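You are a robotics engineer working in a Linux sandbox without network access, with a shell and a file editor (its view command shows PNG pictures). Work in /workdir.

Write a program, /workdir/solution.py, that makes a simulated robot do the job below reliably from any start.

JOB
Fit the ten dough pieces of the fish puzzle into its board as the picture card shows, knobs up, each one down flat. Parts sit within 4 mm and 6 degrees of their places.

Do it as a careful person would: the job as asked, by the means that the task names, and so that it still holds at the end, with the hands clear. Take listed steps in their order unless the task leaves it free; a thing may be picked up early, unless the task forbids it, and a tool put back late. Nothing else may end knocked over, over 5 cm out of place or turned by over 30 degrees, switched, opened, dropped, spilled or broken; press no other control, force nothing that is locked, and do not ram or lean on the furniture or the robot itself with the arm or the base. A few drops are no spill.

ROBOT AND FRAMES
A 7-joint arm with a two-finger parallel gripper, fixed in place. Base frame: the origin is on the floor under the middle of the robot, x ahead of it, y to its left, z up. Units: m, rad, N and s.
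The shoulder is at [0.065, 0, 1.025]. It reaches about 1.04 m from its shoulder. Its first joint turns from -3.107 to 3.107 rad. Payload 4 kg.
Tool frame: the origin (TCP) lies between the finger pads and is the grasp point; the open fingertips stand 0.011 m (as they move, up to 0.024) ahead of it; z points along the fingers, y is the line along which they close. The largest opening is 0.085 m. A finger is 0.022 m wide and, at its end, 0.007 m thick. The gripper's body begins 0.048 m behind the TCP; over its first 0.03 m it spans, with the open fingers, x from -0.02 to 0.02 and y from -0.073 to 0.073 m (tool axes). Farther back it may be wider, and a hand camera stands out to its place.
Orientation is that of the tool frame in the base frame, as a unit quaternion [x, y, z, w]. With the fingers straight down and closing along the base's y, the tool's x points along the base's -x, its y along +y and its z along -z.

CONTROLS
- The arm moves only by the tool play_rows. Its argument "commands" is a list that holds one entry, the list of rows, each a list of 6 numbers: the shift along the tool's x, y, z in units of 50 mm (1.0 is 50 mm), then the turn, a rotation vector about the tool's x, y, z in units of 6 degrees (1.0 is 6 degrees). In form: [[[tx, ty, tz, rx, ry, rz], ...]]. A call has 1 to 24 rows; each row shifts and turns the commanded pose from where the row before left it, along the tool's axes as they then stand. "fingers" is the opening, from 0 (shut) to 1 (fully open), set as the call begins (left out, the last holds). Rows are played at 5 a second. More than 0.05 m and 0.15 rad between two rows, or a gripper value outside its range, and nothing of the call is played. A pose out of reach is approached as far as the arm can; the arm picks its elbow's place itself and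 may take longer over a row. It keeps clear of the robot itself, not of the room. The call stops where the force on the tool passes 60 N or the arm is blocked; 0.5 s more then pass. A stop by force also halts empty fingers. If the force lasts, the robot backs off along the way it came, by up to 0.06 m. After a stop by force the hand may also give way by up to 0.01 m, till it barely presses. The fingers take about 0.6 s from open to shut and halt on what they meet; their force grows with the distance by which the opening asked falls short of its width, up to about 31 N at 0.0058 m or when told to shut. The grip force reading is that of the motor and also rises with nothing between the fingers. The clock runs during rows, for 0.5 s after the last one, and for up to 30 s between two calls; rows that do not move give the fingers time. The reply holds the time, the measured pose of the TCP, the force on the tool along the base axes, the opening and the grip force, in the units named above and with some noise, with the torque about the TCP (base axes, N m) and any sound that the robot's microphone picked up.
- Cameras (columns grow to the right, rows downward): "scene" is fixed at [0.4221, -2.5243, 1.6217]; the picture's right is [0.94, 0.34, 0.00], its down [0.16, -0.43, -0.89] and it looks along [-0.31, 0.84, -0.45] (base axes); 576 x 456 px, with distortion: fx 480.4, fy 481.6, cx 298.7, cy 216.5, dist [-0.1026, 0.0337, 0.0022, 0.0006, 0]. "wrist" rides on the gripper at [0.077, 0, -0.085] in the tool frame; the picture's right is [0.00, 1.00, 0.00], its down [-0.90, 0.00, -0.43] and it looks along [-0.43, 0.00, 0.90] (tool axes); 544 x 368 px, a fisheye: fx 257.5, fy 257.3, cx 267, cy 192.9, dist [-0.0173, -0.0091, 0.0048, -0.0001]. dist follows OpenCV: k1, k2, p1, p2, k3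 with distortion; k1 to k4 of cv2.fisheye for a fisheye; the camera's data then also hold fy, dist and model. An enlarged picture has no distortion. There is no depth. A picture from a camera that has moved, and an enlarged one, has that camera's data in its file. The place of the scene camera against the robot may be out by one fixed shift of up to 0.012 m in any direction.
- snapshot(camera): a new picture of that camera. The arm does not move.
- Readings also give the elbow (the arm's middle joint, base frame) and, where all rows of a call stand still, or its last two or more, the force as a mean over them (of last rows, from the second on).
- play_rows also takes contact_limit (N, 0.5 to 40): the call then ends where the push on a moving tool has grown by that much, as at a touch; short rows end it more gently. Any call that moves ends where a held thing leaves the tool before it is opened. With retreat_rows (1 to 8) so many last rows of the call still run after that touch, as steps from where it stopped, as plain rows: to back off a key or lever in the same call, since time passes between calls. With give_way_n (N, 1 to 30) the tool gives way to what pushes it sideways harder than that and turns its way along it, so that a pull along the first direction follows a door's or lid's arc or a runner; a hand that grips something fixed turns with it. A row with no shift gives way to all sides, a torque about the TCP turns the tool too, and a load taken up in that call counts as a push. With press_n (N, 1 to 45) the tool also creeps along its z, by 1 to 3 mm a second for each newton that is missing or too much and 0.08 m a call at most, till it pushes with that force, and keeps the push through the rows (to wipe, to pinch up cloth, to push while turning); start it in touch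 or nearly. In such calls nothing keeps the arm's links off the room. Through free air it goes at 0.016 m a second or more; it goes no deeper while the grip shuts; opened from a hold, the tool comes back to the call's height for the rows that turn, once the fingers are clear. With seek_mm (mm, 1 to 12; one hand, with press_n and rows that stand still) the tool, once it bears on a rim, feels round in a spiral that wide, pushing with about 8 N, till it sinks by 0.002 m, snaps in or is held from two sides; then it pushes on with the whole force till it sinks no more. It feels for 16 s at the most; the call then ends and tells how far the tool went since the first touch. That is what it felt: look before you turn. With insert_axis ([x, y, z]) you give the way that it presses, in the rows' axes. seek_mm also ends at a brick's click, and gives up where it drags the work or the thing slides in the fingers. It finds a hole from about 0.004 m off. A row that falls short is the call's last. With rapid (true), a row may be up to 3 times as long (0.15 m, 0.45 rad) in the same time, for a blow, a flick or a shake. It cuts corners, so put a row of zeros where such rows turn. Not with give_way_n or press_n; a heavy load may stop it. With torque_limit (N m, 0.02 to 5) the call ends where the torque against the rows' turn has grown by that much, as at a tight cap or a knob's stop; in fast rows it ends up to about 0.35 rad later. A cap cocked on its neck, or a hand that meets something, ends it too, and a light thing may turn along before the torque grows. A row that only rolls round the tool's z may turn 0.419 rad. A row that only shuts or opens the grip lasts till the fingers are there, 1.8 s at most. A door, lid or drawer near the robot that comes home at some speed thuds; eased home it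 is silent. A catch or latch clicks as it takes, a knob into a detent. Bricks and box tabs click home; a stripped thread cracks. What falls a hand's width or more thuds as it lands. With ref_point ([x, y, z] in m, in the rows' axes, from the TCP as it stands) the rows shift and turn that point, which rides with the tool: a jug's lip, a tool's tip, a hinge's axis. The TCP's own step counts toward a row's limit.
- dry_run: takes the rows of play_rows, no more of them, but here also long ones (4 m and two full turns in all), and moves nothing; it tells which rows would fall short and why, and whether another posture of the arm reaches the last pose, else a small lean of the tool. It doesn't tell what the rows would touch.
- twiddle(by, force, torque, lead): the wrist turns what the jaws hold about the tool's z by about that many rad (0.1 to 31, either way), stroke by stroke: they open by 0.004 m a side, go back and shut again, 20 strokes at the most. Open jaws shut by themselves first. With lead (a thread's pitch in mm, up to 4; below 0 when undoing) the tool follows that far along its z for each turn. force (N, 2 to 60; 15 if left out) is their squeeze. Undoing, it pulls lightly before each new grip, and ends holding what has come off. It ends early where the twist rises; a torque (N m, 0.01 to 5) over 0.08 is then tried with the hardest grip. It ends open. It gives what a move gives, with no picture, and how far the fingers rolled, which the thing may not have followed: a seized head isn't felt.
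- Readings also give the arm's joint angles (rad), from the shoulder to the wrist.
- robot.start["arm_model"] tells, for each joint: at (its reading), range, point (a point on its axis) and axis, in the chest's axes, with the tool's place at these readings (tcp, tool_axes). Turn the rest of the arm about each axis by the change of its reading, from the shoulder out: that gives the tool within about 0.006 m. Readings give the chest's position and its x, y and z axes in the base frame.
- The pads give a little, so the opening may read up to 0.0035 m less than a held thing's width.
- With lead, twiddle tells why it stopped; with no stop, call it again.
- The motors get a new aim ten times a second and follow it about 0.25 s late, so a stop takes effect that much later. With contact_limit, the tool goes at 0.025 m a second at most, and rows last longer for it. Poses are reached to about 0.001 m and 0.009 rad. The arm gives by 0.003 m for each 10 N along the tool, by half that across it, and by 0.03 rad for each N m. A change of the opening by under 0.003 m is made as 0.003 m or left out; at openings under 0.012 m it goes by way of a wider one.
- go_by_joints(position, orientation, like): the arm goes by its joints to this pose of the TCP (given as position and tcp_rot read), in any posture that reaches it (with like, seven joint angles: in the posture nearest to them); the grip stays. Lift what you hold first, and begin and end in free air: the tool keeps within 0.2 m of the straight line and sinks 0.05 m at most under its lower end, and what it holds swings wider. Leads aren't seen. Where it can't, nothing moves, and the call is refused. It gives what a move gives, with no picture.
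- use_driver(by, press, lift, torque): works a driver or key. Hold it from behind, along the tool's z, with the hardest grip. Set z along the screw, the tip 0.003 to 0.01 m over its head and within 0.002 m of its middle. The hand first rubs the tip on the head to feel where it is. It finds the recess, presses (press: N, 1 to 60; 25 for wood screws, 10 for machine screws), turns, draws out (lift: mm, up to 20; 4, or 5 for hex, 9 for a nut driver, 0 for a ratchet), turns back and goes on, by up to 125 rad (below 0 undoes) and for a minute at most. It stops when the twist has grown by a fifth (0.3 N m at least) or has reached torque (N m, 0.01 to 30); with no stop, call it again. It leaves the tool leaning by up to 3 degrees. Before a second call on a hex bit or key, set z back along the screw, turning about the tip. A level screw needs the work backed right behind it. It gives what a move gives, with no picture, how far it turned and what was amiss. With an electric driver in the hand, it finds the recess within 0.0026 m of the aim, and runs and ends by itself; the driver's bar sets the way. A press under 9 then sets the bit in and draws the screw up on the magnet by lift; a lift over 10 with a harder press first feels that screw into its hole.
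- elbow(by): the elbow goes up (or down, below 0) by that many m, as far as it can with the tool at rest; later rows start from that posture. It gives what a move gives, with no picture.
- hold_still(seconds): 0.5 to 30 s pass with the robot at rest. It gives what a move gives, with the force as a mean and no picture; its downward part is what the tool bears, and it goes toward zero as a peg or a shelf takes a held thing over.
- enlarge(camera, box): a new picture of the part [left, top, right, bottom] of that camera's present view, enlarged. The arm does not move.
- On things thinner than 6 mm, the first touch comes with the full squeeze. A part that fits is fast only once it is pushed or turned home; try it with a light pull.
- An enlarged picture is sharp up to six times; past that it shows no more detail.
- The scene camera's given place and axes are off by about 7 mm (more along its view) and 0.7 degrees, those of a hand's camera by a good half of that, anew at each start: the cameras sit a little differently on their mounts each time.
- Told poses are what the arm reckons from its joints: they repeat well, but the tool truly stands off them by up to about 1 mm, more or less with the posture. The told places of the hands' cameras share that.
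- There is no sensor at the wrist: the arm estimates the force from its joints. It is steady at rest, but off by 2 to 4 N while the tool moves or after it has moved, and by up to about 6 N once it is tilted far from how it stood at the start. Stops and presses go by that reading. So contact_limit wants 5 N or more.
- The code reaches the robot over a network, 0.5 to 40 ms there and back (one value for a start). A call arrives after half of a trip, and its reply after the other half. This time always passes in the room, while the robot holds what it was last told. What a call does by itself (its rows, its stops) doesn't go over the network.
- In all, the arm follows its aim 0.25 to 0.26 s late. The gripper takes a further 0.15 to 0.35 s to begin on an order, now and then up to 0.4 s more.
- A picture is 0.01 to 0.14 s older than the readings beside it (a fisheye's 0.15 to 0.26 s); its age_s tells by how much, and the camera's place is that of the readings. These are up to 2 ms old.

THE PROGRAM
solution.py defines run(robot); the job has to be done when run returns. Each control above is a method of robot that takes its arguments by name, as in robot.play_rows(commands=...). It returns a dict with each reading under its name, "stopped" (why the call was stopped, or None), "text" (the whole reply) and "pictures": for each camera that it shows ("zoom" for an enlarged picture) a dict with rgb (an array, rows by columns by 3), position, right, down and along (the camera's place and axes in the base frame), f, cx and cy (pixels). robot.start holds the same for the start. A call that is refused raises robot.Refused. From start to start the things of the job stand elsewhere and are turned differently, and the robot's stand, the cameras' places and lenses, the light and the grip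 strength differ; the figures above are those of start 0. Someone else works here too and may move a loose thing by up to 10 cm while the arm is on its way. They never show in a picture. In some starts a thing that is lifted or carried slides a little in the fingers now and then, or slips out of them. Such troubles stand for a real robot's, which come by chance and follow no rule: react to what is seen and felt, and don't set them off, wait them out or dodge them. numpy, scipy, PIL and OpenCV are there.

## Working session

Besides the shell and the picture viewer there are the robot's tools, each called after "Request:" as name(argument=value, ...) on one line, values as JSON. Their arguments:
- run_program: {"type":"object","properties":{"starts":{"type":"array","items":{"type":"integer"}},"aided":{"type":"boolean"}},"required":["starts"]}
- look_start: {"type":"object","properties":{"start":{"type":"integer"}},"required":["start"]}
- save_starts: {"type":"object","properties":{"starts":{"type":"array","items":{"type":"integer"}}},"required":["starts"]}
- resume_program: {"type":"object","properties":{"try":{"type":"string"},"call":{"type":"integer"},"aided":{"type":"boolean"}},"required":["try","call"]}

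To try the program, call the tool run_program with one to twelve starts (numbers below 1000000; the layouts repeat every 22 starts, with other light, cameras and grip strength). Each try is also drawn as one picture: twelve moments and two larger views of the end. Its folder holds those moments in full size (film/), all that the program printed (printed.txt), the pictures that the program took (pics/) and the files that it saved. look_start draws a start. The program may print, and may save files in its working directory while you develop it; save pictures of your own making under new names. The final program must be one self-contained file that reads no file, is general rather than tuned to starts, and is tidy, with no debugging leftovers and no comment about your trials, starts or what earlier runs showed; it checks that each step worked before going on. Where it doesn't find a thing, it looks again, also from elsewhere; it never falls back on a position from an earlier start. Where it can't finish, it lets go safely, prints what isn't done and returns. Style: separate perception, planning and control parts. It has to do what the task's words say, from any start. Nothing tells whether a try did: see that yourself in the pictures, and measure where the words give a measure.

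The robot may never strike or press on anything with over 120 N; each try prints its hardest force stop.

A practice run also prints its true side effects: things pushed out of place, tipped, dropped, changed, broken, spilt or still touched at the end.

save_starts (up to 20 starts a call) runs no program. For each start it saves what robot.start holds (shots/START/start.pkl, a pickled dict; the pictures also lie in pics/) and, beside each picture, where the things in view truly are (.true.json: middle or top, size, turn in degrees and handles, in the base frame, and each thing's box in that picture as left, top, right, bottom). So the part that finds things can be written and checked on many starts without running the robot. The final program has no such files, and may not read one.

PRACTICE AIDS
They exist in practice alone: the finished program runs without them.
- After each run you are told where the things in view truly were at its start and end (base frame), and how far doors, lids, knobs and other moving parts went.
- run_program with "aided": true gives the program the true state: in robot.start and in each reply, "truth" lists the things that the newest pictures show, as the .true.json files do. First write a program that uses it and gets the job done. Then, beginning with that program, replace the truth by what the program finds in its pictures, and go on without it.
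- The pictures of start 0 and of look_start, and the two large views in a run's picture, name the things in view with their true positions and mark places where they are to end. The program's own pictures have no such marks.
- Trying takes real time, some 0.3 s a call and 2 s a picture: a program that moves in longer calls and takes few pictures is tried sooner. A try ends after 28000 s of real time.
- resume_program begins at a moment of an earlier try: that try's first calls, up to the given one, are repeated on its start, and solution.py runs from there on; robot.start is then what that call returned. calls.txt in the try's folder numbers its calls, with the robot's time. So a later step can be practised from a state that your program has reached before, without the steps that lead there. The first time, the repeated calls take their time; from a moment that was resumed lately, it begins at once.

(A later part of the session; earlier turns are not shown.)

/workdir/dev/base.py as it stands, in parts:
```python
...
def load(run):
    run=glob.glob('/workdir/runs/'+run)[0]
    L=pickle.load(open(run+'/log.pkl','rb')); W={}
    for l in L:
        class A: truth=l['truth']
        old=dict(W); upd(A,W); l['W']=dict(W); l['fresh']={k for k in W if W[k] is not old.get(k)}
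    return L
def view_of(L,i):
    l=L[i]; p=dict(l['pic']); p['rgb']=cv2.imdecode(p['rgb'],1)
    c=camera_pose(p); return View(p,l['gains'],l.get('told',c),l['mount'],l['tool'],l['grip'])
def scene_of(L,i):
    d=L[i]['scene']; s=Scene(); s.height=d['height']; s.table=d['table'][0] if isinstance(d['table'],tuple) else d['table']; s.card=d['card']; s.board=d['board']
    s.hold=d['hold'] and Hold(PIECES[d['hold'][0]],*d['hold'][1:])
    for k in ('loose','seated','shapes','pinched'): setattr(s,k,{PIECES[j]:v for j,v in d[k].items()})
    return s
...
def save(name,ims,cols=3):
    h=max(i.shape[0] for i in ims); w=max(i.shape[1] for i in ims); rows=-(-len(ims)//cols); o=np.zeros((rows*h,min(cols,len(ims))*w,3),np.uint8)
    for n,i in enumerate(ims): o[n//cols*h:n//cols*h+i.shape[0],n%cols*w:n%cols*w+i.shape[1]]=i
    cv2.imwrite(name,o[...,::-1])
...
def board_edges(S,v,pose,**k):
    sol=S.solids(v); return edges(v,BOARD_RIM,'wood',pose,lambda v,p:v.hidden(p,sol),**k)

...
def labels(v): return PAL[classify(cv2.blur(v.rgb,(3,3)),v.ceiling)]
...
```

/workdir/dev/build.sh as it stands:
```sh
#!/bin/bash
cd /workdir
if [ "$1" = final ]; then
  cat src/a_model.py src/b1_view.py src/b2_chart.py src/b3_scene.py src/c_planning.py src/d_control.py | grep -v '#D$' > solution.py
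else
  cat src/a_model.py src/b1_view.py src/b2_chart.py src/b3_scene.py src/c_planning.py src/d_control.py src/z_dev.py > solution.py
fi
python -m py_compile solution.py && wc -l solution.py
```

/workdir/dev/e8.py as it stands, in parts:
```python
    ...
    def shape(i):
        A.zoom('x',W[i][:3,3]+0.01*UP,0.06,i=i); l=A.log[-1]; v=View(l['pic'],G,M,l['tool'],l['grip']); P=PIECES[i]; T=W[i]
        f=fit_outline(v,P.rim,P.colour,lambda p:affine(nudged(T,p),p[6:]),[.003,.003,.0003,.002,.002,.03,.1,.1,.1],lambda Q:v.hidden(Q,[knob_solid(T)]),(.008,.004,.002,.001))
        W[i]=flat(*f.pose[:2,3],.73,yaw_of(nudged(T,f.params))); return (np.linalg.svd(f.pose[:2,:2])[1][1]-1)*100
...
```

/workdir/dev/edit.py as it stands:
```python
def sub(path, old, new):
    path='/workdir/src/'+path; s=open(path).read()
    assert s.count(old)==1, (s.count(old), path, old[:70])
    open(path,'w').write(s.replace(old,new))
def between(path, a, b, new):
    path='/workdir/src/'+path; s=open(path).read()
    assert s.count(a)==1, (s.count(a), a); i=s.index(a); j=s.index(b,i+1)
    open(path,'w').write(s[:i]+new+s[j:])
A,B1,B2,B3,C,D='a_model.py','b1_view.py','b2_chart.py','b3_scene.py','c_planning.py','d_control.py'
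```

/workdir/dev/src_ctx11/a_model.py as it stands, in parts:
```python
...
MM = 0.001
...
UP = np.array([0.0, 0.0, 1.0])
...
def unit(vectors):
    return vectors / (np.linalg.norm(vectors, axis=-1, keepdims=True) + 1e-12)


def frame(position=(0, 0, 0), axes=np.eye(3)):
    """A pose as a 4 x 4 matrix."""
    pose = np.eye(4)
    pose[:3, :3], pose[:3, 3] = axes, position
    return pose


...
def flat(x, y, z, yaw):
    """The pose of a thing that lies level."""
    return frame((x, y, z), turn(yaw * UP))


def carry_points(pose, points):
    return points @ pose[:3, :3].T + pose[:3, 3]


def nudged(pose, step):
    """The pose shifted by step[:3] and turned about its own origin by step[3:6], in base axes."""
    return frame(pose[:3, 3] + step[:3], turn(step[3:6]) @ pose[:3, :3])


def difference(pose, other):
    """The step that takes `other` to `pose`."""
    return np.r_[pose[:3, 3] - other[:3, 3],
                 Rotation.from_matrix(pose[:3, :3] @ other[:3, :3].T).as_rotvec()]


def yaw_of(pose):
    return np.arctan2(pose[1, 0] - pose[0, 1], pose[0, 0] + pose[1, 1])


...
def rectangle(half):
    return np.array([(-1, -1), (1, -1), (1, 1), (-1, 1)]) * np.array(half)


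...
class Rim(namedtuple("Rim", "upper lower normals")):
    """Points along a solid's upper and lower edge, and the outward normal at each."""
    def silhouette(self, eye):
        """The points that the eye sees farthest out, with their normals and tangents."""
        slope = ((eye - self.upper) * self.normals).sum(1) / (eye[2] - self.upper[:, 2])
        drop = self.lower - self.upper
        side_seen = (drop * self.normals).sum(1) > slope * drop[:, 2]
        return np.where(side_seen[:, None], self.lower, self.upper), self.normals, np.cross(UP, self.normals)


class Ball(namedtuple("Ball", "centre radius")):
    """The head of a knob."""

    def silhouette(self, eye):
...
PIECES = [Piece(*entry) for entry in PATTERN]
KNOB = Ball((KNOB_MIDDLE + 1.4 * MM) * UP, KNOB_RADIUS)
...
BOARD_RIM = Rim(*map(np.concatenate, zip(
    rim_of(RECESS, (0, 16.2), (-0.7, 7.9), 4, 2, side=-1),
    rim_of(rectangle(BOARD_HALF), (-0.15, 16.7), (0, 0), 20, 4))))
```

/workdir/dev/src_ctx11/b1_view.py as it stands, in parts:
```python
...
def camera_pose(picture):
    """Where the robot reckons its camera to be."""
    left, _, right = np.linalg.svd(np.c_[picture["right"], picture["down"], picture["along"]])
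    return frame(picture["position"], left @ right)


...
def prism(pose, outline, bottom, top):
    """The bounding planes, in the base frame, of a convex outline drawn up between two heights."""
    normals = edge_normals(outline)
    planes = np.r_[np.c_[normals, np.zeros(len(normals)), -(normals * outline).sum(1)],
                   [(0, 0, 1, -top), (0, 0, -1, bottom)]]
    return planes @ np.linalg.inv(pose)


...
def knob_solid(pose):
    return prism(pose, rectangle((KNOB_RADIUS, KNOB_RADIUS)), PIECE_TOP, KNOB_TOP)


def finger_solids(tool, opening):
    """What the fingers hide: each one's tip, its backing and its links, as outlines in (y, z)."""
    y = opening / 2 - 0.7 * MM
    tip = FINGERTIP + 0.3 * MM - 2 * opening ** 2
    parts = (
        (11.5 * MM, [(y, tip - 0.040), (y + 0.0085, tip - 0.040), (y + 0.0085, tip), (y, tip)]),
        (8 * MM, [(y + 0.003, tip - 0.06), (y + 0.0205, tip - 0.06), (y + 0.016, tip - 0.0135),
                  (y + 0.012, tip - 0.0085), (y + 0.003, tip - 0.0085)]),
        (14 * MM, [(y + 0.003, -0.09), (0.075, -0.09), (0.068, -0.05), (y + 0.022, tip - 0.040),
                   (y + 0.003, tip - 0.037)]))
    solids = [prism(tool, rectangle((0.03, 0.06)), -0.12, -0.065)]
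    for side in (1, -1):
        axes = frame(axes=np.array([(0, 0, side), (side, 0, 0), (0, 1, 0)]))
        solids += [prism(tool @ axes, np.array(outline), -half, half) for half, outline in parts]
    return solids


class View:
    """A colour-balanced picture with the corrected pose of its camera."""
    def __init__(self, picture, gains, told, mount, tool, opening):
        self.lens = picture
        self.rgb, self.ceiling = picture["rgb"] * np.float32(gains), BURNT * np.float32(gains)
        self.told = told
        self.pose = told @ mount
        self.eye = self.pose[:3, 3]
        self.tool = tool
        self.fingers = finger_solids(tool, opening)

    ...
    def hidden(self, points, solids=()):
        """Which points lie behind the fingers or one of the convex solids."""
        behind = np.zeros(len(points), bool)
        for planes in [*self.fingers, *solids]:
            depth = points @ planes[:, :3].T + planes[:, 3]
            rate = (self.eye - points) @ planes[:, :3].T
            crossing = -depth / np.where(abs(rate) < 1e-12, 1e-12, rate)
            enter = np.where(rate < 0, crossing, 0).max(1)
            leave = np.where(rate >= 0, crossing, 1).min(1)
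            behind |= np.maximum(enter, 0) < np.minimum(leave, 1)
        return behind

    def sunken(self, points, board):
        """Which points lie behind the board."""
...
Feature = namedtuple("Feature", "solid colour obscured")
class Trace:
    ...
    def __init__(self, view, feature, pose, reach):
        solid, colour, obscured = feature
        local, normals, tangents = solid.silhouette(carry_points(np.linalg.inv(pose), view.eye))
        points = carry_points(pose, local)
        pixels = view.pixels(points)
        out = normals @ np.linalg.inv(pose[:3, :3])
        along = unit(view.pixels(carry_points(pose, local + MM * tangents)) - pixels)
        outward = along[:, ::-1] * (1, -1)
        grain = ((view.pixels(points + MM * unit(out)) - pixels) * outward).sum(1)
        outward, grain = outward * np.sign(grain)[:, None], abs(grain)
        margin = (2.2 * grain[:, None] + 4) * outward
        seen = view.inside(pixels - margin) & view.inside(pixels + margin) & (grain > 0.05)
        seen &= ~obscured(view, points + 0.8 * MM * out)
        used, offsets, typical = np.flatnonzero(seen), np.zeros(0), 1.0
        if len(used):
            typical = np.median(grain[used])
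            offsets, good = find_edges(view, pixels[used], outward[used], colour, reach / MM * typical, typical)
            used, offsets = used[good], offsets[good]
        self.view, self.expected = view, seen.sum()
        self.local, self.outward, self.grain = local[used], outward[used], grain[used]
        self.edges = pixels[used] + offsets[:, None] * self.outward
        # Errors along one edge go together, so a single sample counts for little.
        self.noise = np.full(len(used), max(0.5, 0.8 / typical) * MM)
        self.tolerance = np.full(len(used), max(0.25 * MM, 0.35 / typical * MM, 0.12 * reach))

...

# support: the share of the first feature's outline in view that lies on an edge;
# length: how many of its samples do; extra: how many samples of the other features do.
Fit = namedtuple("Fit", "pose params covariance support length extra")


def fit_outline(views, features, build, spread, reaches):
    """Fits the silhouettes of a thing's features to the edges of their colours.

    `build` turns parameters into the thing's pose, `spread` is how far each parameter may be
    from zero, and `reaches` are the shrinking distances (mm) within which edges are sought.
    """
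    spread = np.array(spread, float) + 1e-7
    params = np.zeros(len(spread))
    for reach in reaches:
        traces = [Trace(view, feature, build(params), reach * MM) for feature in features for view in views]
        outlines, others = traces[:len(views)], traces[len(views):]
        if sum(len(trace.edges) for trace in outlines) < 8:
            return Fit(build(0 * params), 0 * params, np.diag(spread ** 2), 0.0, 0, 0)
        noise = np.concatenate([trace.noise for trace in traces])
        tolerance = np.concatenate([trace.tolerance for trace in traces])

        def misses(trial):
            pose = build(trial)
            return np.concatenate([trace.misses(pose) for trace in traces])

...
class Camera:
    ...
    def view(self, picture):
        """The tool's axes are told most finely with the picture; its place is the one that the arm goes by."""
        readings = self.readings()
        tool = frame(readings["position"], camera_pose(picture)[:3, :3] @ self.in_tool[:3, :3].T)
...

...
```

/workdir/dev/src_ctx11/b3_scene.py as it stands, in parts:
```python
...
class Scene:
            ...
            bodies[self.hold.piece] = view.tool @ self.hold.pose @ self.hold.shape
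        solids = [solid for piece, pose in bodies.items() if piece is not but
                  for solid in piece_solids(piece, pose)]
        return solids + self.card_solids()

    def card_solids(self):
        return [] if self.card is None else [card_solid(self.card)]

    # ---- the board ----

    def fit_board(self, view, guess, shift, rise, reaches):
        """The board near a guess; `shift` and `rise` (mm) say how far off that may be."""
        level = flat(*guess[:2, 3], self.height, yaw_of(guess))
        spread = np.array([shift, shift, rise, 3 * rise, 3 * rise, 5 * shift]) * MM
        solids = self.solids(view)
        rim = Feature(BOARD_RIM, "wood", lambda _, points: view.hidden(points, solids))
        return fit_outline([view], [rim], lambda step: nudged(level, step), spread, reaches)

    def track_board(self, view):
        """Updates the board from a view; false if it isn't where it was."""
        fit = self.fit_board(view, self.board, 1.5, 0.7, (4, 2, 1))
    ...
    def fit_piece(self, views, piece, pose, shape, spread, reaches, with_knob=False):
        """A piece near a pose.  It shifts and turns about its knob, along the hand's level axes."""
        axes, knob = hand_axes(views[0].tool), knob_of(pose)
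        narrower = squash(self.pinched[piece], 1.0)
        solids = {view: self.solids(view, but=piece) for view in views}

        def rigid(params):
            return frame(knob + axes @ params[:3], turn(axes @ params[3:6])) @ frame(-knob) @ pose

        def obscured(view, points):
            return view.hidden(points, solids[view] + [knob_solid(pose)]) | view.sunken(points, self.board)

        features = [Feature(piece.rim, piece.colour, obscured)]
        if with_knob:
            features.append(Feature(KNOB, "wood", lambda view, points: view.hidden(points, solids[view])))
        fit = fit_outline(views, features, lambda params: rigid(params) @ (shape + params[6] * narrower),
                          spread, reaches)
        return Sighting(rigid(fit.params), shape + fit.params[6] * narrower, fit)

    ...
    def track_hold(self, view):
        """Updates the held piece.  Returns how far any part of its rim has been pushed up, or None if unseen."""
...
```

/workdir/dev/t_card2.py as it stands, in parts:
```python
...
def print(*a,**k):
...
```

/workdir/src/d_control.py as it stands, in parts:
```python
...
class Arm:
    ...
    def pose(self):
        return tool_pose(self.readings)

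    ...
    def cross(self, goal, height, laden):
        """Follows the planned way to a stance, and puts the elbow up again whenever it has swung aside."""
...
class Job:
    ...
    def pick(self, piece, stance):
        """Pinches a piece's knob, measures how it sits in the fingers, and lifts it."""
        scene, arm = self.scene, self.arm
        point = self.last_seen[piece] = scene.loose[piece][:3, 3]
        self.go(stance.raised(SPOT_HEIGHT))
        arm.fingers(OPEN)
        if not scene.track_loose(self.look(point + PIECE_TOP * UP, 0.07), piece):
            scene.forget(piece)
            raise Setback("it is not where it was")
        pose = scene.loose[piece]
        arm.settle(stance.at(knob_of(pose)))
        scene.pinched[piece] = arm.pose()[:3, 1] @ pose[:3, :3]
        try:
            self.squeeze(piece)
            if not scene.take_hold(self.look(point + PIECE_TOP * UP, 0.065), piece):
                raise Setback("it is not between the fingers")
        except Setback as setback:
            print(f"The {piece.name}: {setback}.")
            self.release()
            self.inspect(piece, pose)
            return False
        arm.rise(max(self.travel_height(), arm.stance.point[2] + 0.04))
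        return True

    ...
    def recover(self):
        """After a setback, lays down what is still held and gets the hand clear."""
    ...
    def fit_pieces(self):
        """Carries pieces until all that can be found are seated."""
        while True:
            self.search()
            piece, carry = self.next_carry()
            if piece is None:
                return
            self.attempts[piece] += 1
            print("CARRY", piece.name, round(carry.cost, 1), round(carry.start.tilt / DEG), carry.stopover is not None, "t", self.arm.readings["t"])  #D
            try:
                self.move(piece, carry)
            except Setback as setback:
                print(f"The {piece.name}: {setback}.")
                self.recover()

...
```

View /tmp/v.png

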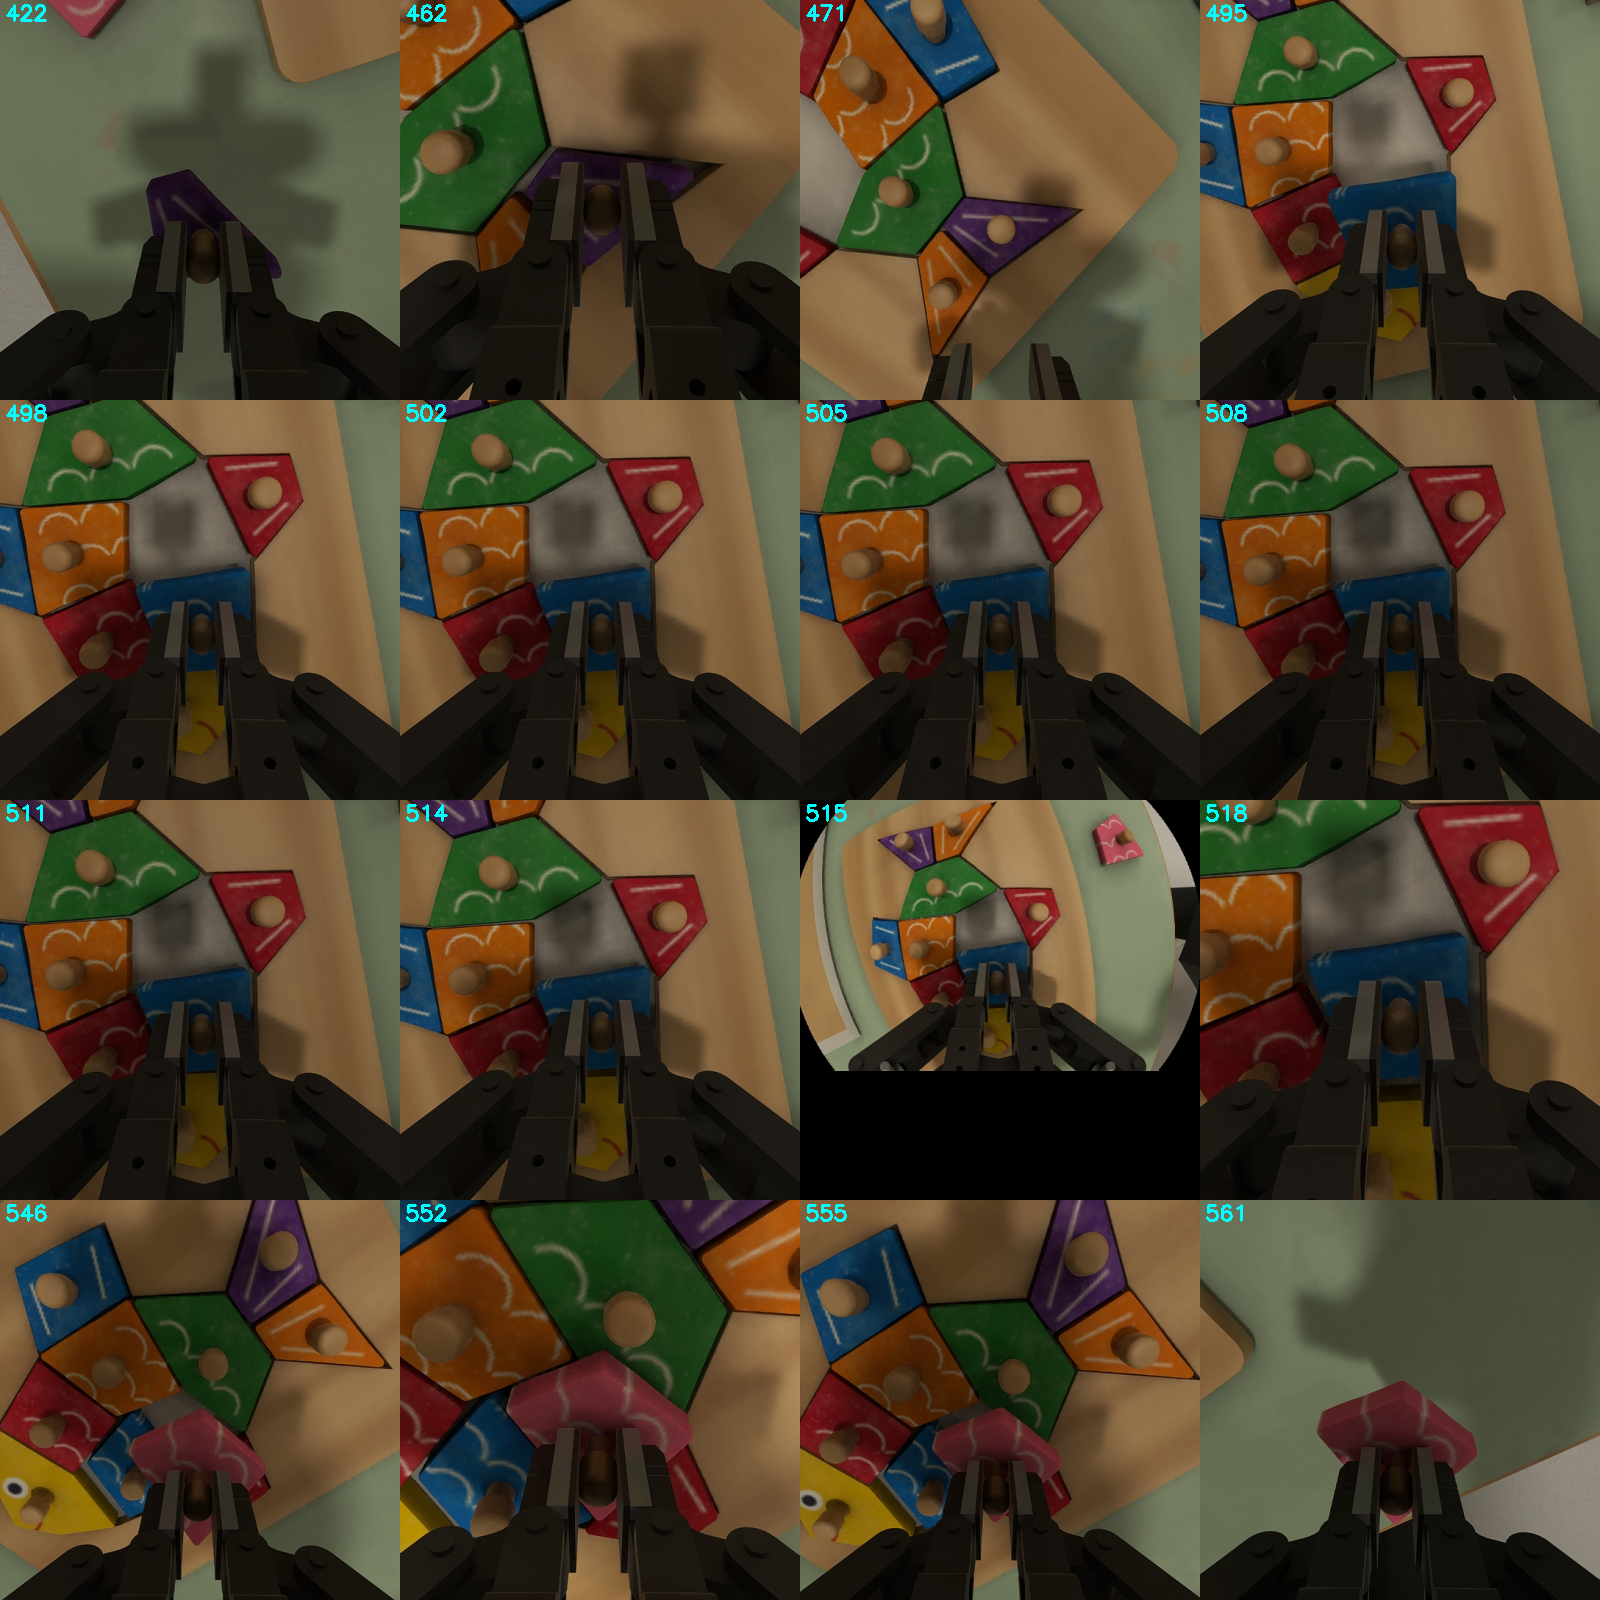

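```bash
cd /workdir; cat > dev/t_84.py <<'E'
exec(open('/workdir/dev/base.py').read())
import json
L=load('083_start84'); S=scene_of(L,len(L)-1); last=L[-1]
w=json.load(open('/workdir/runs/082_start84/pics/000_wrist.json'))
IN=np.linalg.inv(last['tool'])@last['told']
def V(n,grip=0.011):
    f=glob.glob(f'/workdir/runs/082_start84/pics/{n:03d}_*.png')[0]; p=json.load(open(f[:-3]+'json')); p['rgb']=cv2.imread(f)[...,::-1].copy()
    c=camera_pose(p); return View(p,last['gains'],c,last['mount'],c@np.linalg.inv(IN),grip)
B0=S.board.copy()
for k in (2,4): S.seated.pop(PIECES[k])
if __name__=='__main__':
  print(last['gains'])
  ims=[]
  for n in (495,498,502,505,508,511,514,515):
    v=V(n); 
    if n in (495,502,514): ims+=[board_edges(S,v,S.board,reach=2),labels(v)]
    S.track_board(v); print(n,np.round(difference(S.board,B0)*K,2),np.round(carry_points(np.linalg.inv(B0),v.tool[:3,3])*1e3,1))
  save('/tmp/v.png',[ims[0],ims[2],ims[4],ims[1],ims[3],ims[5]],3)
E
python dev/t_84.py
```

```text
[1.13 1.18 1.2 ]
   board [ 0.43 -0.35  0.1   0.04  0.   -0.02] 0.74 57
495 [ 0.43 -0.35  0.1   0.04  0.   -0.02] [-41.8 -24.5 101.8]
   board [ 1.94 -1.68  0.36  0.    0.01  0.01] 0.86 78
498 [ 2.37 -2.03  0.46  0.04  0.02 -0.01] [-42.1 -24.1  69. ]
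   board [ 0.84 -1.09 -0.74 -0.01 -0.03  0.  ] 0.78 56
502 [ 3.21 -3.11 -0.29  0.03 -0.01 -0.01] [-40.6 -24.4  68.2]
   board [ 1.4  -1.34 -0.15 -0.01 -0.01  0.01] 0.55 49
505 [ 4.61 -4.45 -0.44  0.03 -0.02  0.  ] [-38.5 -24.1  68.1]
   board [ 1.77 -1.84 -0.05 -0.01 -0.    0.  ] 0.52 47
508 [ 6.39 -6.29 -0.49  0.02 -0.02  0.01] [-35.9 -24.1  68. ]
   board [ 1.54 -1.84 -0.    0.   -0.   -0.01] 0.51 46
511 [ 7.93 -8.13 -0.49  0.02 -0.02 -0.  ] [-33.6 -24.9  67.8]
   board [ 0.3   0.3   0.44  0.03  0.02 -0.02] 0.66 42
514 [ 8.22 -7.83 -0.05  0.05 -0.   -0.02] [-30.3 -24.5  67.6]
   board [ 0.21  0.21  0.15  0.   -0.   -0.  ] 0.63 107
515 [ 8.43 -7.62  0.1   0.05 -0.   -0.02] [-30.3 -24.5  67.6]
```

View /tmp/v.png

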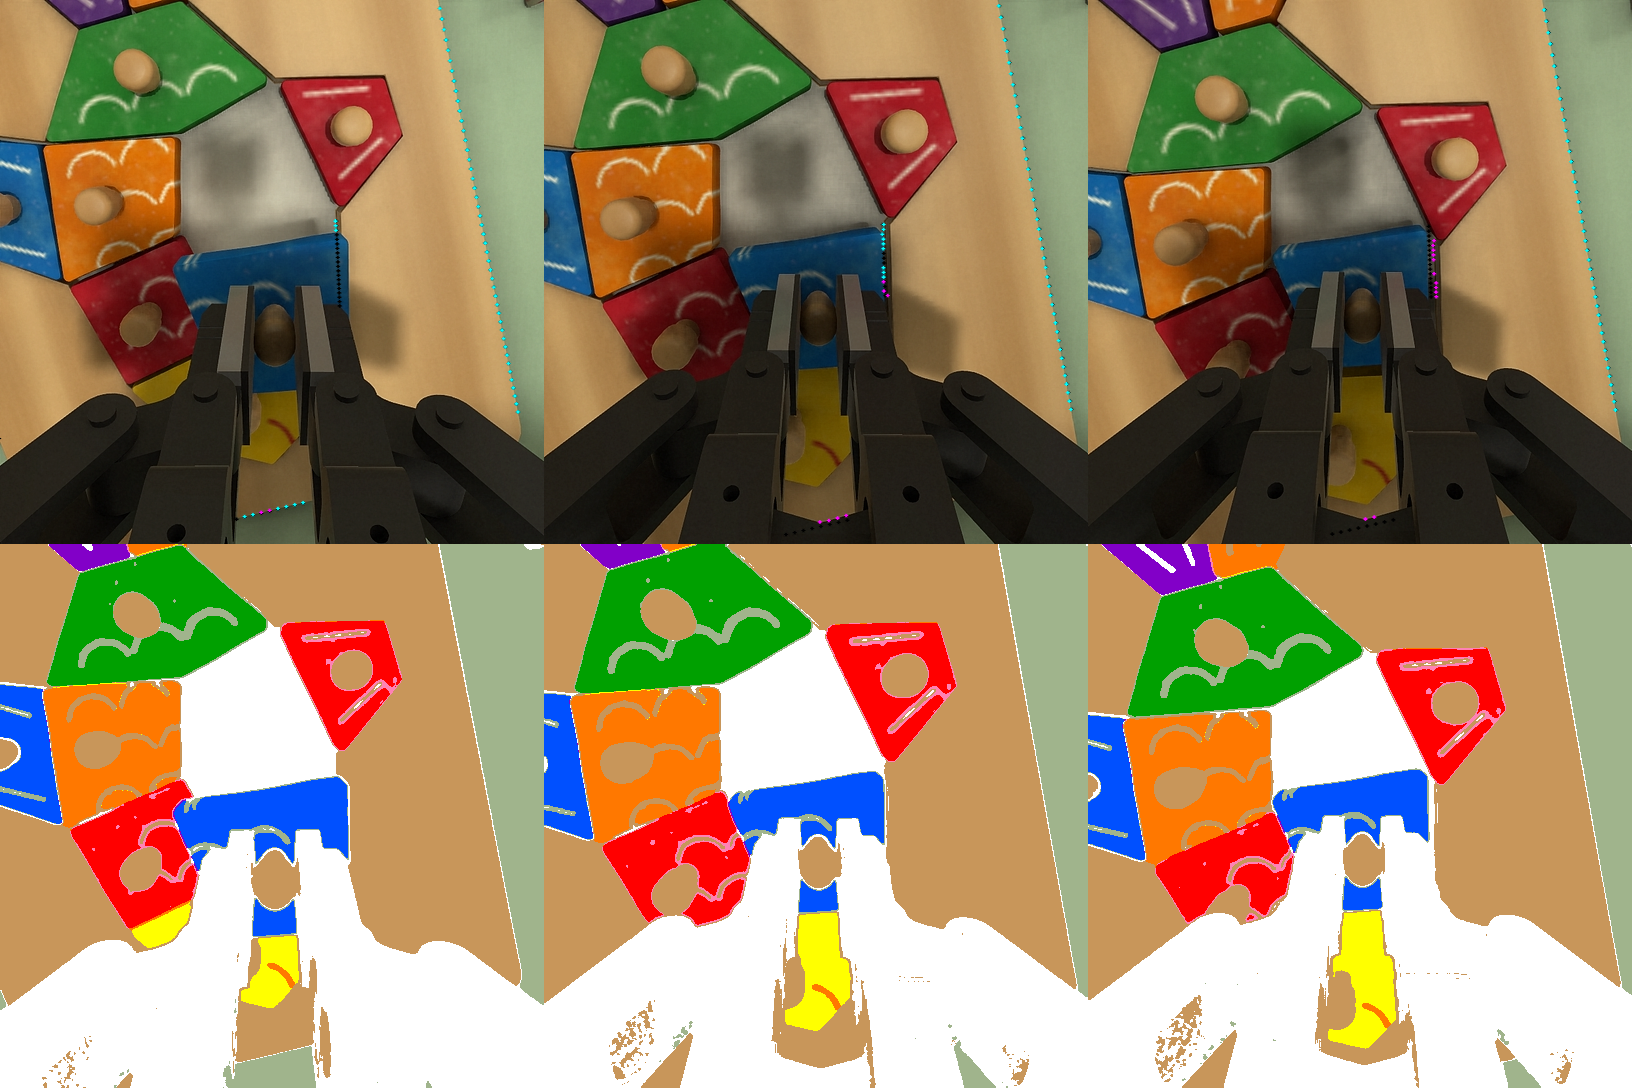

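```bash
cd /workdir; cat > dev/t_palm.py <<'E'
exec(open('/workdir/dev/base.py').read())
def rays(v):
    h,w=v.rgb.shape[:2]; u,vv=np.meshgrid(np.arange(w),np.arange(h)); l=v.lens
    x=(u-l['cx'])/l['f']; y=(vv-l['cy'])/l.get('fy',l['f'])
    if l.get('model')=='fisheye':
        r=np.hypot(x,y)+1e-9; a=r.copy()
        for _ in range(6): a=r/np.polyval([*l['dist'][::-1],1],a**2)
        d=np.stack([x/r*np.sin(a),y/r*np.sin(a),np.cos(a)],-1)
    else: d=unit(np.stack([x,y,np.ones_like(x)],-1))
    return d@v.pose[:3,:3].T
def overlay(v,k=2):
    d=rays(v); m=v.hidden((v.eye+0.3*d).reshape(-1,3)).reshape(d.shape[:2])
    im=np.uint8(255*(np.clip(v.rgb/200,0,1))**0.6); im=cv2.resize(im,None,fx=k,fy=k); m=cv2.resize(np.uint8(m),None,fx=k,fy=k,interpolation=0)
    cv2.drawContours(im,cv2.findContours(m,cv2.RETR_LIST,cv2.CHAIN_APPROX_NONE)[0],-1,(255,0,0),1); return im
if __name__=='__main__':
  ims=[]
  for run in ('083_start84','073_start70'):
    L=load(run)
    i=[i for i,l in enumerate(L) if l['tag']=='spot'][0]; ims.append(overlay(view_of(L,i))[330:,200:900])
    for i in [i for i,l in enumerate(L) if l['tag']=='align'][3:4]: ims.append(overlay(view_of(L,i),1))
  save('/tmp/v.png',ims,2)
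E
python dev/t_palm.py
```

```text
(no output)
```

View /tmp/v.png

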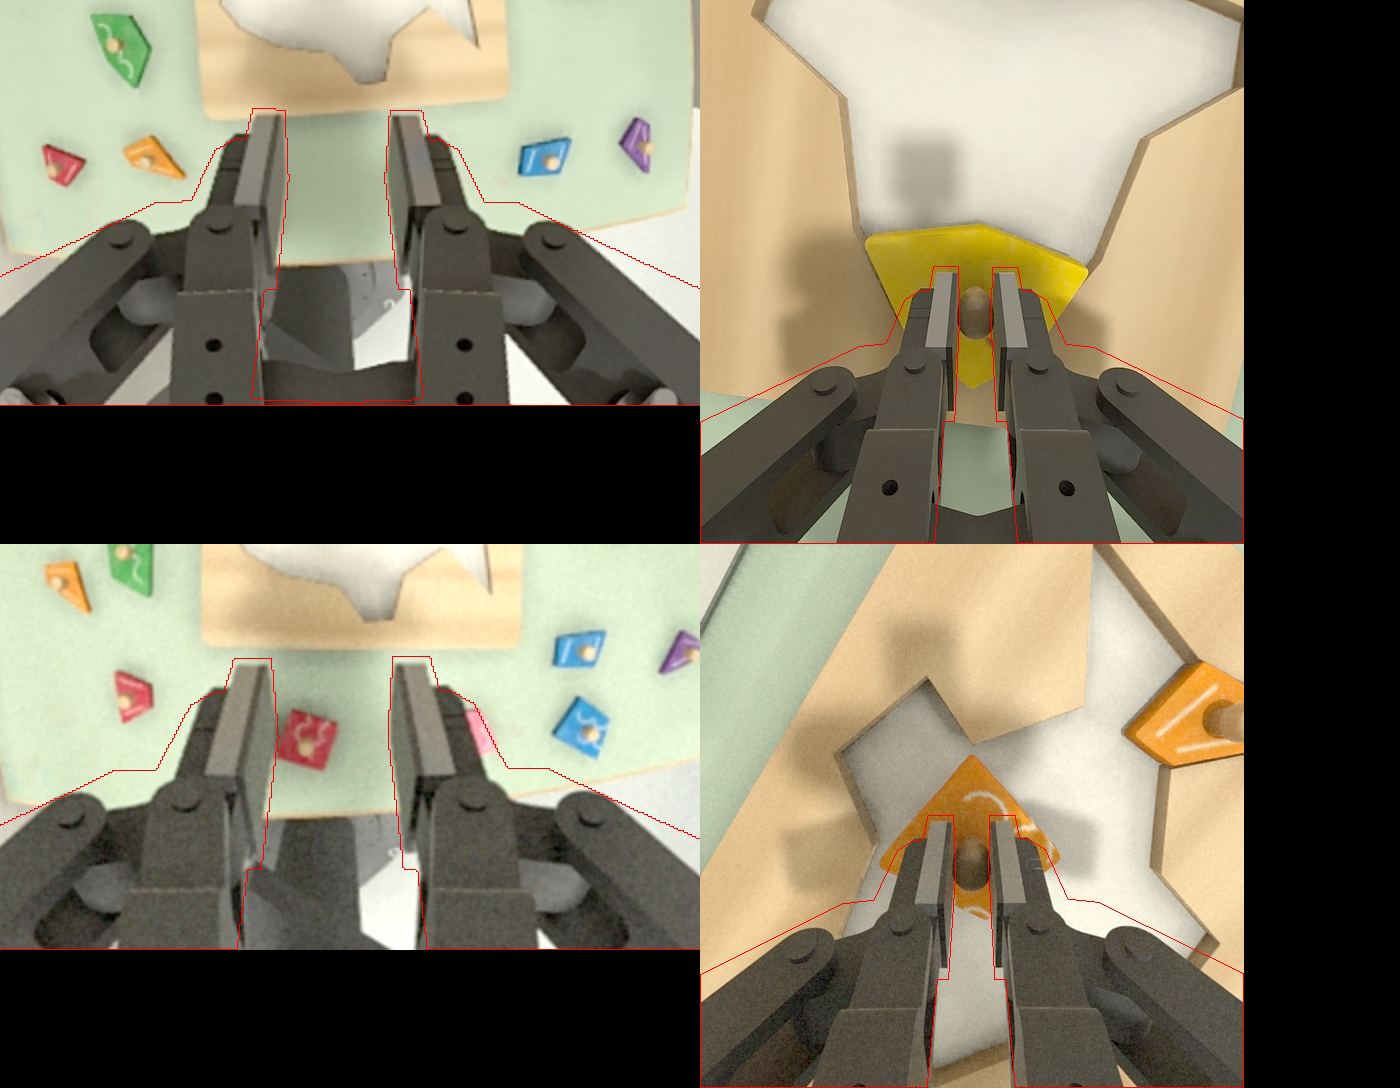

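```bash
cd /workdir; cat > /tmp/e.py <<'E'
exec(open('/workdir/dev/edit.py').read())
sub(B1,"solids = [prism(tool, rectangle((0.03, 0.06)), -0.12, -0.065)]","solids = [prism(tool, rectangle((0.022, 0.06)), -0.12, -0.046)]")
sub(B1,'''"""What the fingers hide: each one's tip, its backing and its links, as outlines in (y, z)."""''','''"""What the hand hides: the palm, and each finger's tip, backing and links, as outlines in (y, z)."""''')
sub(B1,"def finger_solids(","def hand_solids(")
sub(B1,"self.fingers = finger_solids(tool, opening)","self.hand = hand_solids(tool, opening)")
sub(B1,"[*self.fingers, *solids]","[*self.hand, *solids]")
sub(B1,"behind the fingers or one of","behind the hand or one of")
sub(A,'''        return np.where(side_seen[:, None], self.lower, self.upper), self.normals, np.cross(UP, self.normals)
''','''        return np.where(side_seen[:, None], self.lower, self.upper), self.normals, np.cross(UP, self.normals)

    def carried(self, pose):
        normals = unit(self.normals @ np.linalg.inv(pose[:3, :3]))
        return Rim(carry_points(pose, self.upper), carry_points(pose, self.lower), normals)
''')
sub(B1,'''# support: the share of the first feature's outline in view that lies on an edge;
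# length: how many of its samples do; extra: how many samples of the other features do.
Fit = namedtuple("Fit", "pose params covariance support length extra")
''','''# support: the share of the rims in view that lies on an edge;
# length: how many of their samples do; extra: how many samples of a knob do.
Fit = namedtuple("Fit", "pose params covariance support length extra")
''')
sub(B1,'''        outlines, others = traces[:len(views)], traces[len(views):]
''','''        outlines, others = ([trace for trace in traces if isinstance(trace.solid, kind)] for kind in (Rim, Ball))
''')
sub(B1,"        self.view, self.expected = view, seen.sum()\n","        self.view, self.solid, self.expected = view, solid, seen.sum()\n")
sub(B3,'''    # ---- the board ----

    def fit_board(self, view, guess, shift, rise, reaches):
        """The board near a guess; `shift` and `rise` (mm) say how far off that may be."""
''','''    def rim_feature(self, views, piece, pose, rim):
        """The rim of a piece at a pose, which its own knob, the board and other things may hide."""
        solids = {view: self.solids(view, but=piece) + [knob_solid(pose)] for view in views}
        return Feature(rim, piece.colour,
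                       lambda view, points: view.hidden(points, solids[view]) | view.sunken(points, self.board))

    # ---- the board ----

    def fit_board(self, view, guess, shift, rise, reaches):
        """The board with its seated pieces near a guess; `shift` and `rise` (mm) say how far off that may be."""
''')
sub(B3,'''        rim = Feature(BOARD_RIM, "wood", lambda _, points: view.hidden(points, solids))
        return fit_outline([view], [rim], lambda step: nudged(level, step), spread, reaches)
''','''        rims = [Feature(BOARD_RIM, "wood", lambda _, points: view.hidden(points, solids))]
        rims += [self.rim_feature([view], piece, self.board @ pose, piece.rim.carried(pose @ self.shapes[piece]))
                 for piece, pose in self.seated.items()]
        return fit_outline([view], rims, lambda step: nudged(level, step), spread, reaches)
''')
sub(B3,'''        solids = {view: self.solids(view, but=piece) for view in views}

        def rigid(params):''','''
        def rigid(params):''')
sub(B3,'''        def obscured(view, points):
            return view.hidden(points, solids[view] + [knob_solid(pose)]) | view.sunken(points, self.board)

        features = [Feature(piece.rim, piece.colour, obscured)]
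        if with_knob:
            features.append(Feature(KNOB, "wood", lambda view, points: view.hidden(points, solids[view])))
''','''        features = [self.rim_feature(views, piece, pose, piece.rim)]
        if with_knob:
            features.append(Feature(KNOB, "wood", lambda view, points: view.hidden(points, self.solids(view, piece))))
''')
E
python /tmp/e.py; python dev/t_84.py; python dev/t_palm.py
```

```text
[1.13 1.18 1.2 ]
   board [ 1.47 -0.69  0.84  0.03  0.1   0.06] 0.75 466
495 [ 1.47 -0.69  0.84  0.03  0.1   0.06] [-41.8 -24.5 101.8]
   board [-0.04  0.28  0.05  0.    0.03  0.02] 0.83 411
498 [ 1.43 -0.41  0.89  0.03  0.13  0.08] [-42.1 -24.1  69. ]
   board [-0.04  0.13 -0.27  0.01 -0.    0.01] 0.83 414
502 [ 1.38 -0.29  0.63  0.04  0.12  0.09] [-40.6 -24.4  68.2]
   board [ 0.27 -0.03  0.11  0.01 -0.03  0.05] 0.79 397
505 [ 1.66 -0.31  0.74  0.04  0.1   0.14] [-38.5 -24.1  68.1]
   board [-0.16  0.05 -0.01  0.01  0.   -0.01] 0.78 398
508 [ 1.5  -0.26  0.73  0.06  0.1   0.13] [-35.9 -24.1  68. ]
   board [-0.09 -0.28 -0.09  0.   -0.01  0.01] 0.78 396
511 [ 1.41 -0.53  0.64  0.06  0.09  0.14] [-33.6 -24.9  67.8]
   board [ 0.22 -0.01 -0.09  0.02 -0.02  0.01] 0.82 392
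514 [ 1.63 -0.54  0.56  0.08  0.08  0.15] [-30.3 -24.5  67.6]
   board [ 0.39 -0.1  -0.46 -0.08  0.19  0.02] 0.64 457
515 [ 2.03 -0.64  0.1   0.01  0.27  0.17] [-30.3 -24.5  67.6]
```

View /tmp/v.png

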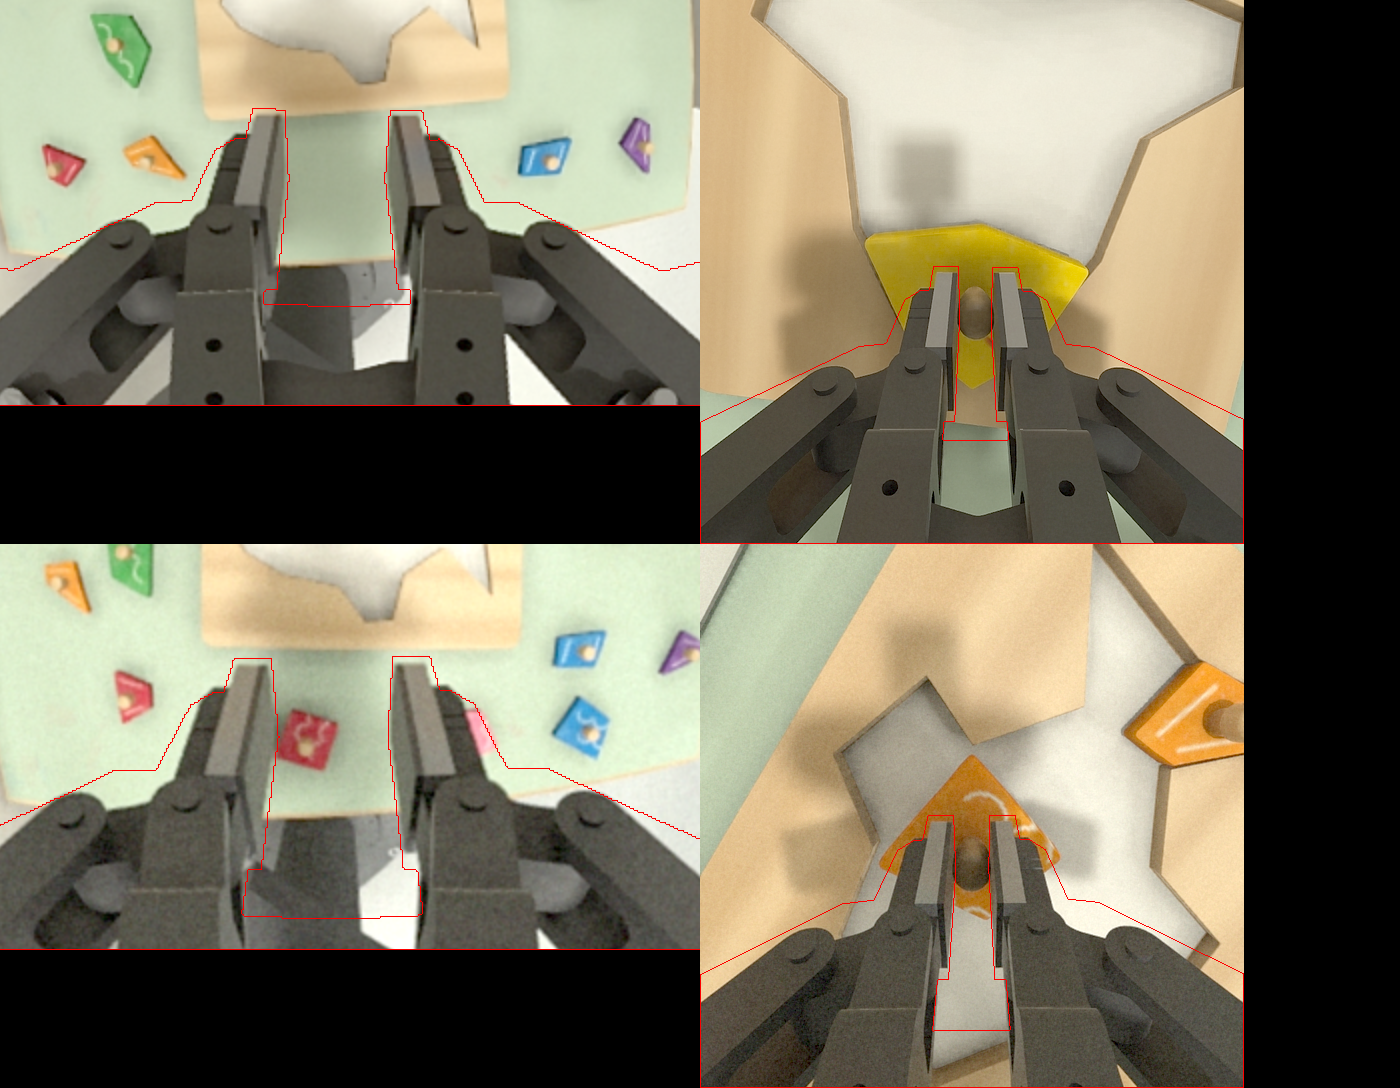

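```bash
cd /workdir; sed -i 's/rectangle((0.022, 0.06)), -0.12, -0.046)/rectangle((0.022, 0.06)), -0.12, -0.053)/' src/b1_view.py; cat > dev/t_bfit.py <<'E'
exec(open('/workdir/dev/base.py').read())
cv2.setNumThreads(1)
from multiprocessing import Pool
def one(d):
    try: L=load(d)
    except Exception: return []
    out=[]
    for i,l in enumerate(L):
        if l['tag'] in ('align','inspect','check_board') and l['scene']['seated'] and (l['tag']!='check_board' or L[i-1]['tag']!='check_board'):
            S=scene_of(L,i); v=view_of(L,i)
            if S.hold: S.track_hold(v)
            t=time.time(); new=S.fit_board(v,S.board,1.5,.7,(4,2,1)); t=time.time()-t
            seated=S.seated; sol=S.solids(v); level=flat(*S.board[:2,3],S.height,yaw_of(S.board))
            old=fit_outline([v],[Feature(BOARD_RIM,'wood',lambda _,p:v.hidden(p,sol))],lambda s:nudged(level,s),np.array([1.5,1.5,.7,2.1,2.1,7.5])*MM,(4,2,1))
            pt=(v.tool@S.hold.pose)[:3,3] if S.hold else S.board[:3,3]; loc=carry_points(np.linalg.inv(S.board),pt); loc[2]=.016
            dd=(carry_points(new.pose,loc)-carry_points(old.pose,loc))*1e3; d0=(carry_points(new.pose,loc)-pt)*1e3; d1=(carry_points(old.pose,loc)-pt)*1e3
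            B=S.board; S.board=frame(B[:3,0]*.008)@B; off=S.fit_board(v,S.board,1.5,.7,(4,2,1)); 
            out.append((d,i,l['tag'],len(seated),old.support,new.support,np.linalg.norm(dd[:2]),np.linalg.norm(d0[:2]),np.linalg.norm(d1[:2]),t,off.support,np.linalg.norm((off.pose-new.pose)[:2,3])*1e3))
    return out
import builtins
def print(*a,**k):
    if not str(a[0]).startswith('  '): builtins.print(*a,**k)
runs=[d.split('/')[-1] for p in ('073*','08[0134]*') for d in sorted(glob.glob('/workdir/runs/'+p))]
with Pool(2) as P: R=sum(P.map(one,runs,1),[])
pickle.dump(R,open('/tmp/bfit.pkl','wb'))
for tag in ('align','inspect','check_board'):
    A=np.array([r[3:] for r in R if r[2]==tag]); print(tag,len(A))
    for j,n in enumerate(('n','old sup','new sup','new-old','new-prev','old-prev','time','off sup','off err')): print('%-9s'%n,np.percentile(A[:,j],[0,2,10,50,90,98,100]))
    print('fooled',((A[:,7]>.5)&(A[:,8]>2)).sum())
for r in sorted(R,key=lambda r:r[5])[:10]: print(r[:4],np.round(r[4:],2))
E
time python dev/t_bfit.py
```

```text
align 335
n         [1.  1.  1.4 5.  9.  9.  9. ]
old sup   [0.66 0.74 0.87 0.98 1.   1.   1.  ]
new sup   [0.66 0.75 0.83 0.93 0.98 1.   1.  ]
new-old   [0.   0.   0.02 0.08 0.3  0.92 1.4 ]
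new-prev  [0.02 0.04 0.08 0.25 0.5  0.87 1.79]
old-prev  [0.   0.05 0.08 0.26 0.53 0.88 1.85]
time      [0.02 0.03 0.04 0.07 0.1  0.13 0.2 ]
off sup   [0.   0.12 0.17 0.68 0.92 0.99 1.  ]
off err   [ 0.    0.01  0.01  0.09  7.08  8.26 10.51]
fooled 0
inspect 175
n         [1. 1. 2. 5. 9. 9. 9.]
old sup   [0.   0.72 0.9  0.98 1.   1.   1.  ]
new sup   [0.   0.71 0.85 0.93 0.99 1.   1.  ]
new-old   [0.   0.   0.01 0.09 0.32 0.79 1.14]
new-prev  [0.   0.03 0.12 0.26 0.58 0.92 1.67]
old-prev  [0.   0.02 0.1  0.28 0.67 1.08 1.53]
time      [0.03 0.03 0.03 0.08 0.11 0.13 0.16]
off sup   [0.   0.   0.14 0.38 0.92 0.98 0.99]
off err   [0.   0.01 0.01 2.17 7.43 8.28 9.53]
fooled 2
check_board 17
n         [10. 10. 10. 10. 10. 10. 10.]
old sup   [0.84 0.85 0.88 0.98 1.   1.   1.  ]
new sup   [0.77 0.78 0.79 0.84 0.91 0.94 0.94]
new-old   [0.04 0.04 0.06 0.14 0.34 0.42 0.45]
new-prev  [0.02 0.05 0.12 0.28 0.64 1.11 1.19]
old-prev  [0.05 0.07 0.13 0.28 0.63 0.99 1.14]
time      [0.12 0.12 0.12 0.13 0.15 0.17 0.18]
off sup   [0.14 0.15 0.17 0.65 0.77 0.78 0.78]
off err   [0.01 0.01 0.01 0.17 3.69 4.11 4.25]
fooled 0
('073_start68', 88, 'inspect', 9) [0.   0.   0.   0.   0.   0.03 0.   8.  ]
('073_start76', 83, 'inspect', 9) [0.   0.   0.   0.   0.   0.03 0.   8.  ]
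('080_start1055', 79, 'inspect', 9) [0.   0.   0.   0.   0.   0.03 0.   8.  ]
('073_start69', 78, 'align', 8) [0.66 0.66 1.32 0.33 1.1  0.08 0.21 7.64]
('073_start69', 79, 'align', 8) [0.69 0.68 0.79 1.12 0.34 0.08 0.21 7.77]
('083_start84', 79, 'inspect', 7) [0.94 0.7  0.72 0.9  1.53 0.1  0.46 0.87]
('080_start1055', 39, 'align', 2) [0.7  0.7  0.   0.31 0.31 0.03 0.   8.28]
('073_start68', 92, 'align', 9) [0.75 0.71 0.4  0.05 0.45 0.1  0.21 8.19]
('080_start1112', 88, 'inspect', 9) [0.99 0.72 0.09 0.84 0.91 0.1  0.24 3.77]
('080_start1006', 112, 'inspect', 9) [0.74 0.72 0.15 0.54 0.65 0.1  0.27 5.13]
real	0m53.065s
user	1m36.735s
sys	0m0.564s
```

```bash
cd /workdir; cat > /tmp/e.py <<'E'
exec(open('/workdir/dev/edit.py').read())
sub(D,'''        """Carries pieces until all that can be found are seated."""''','''        """Carries pieces until all that can be found are seated.  If one won't go in, checks the others."""''')
sub(D,'''                print(f"The {piece.name}: {setback}.")
                self.recover()

    def check_board''','''                print(f"The {piece.name}: {setback}.")
                self.recover()
            if piece not in self.scene.seated and self.attempts[piece] % 3 == 0:
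                self.check_board()

    def check_board''')
E
python /tmp/e.py; dev/build.sh
```

```text
2049 solution.py
```

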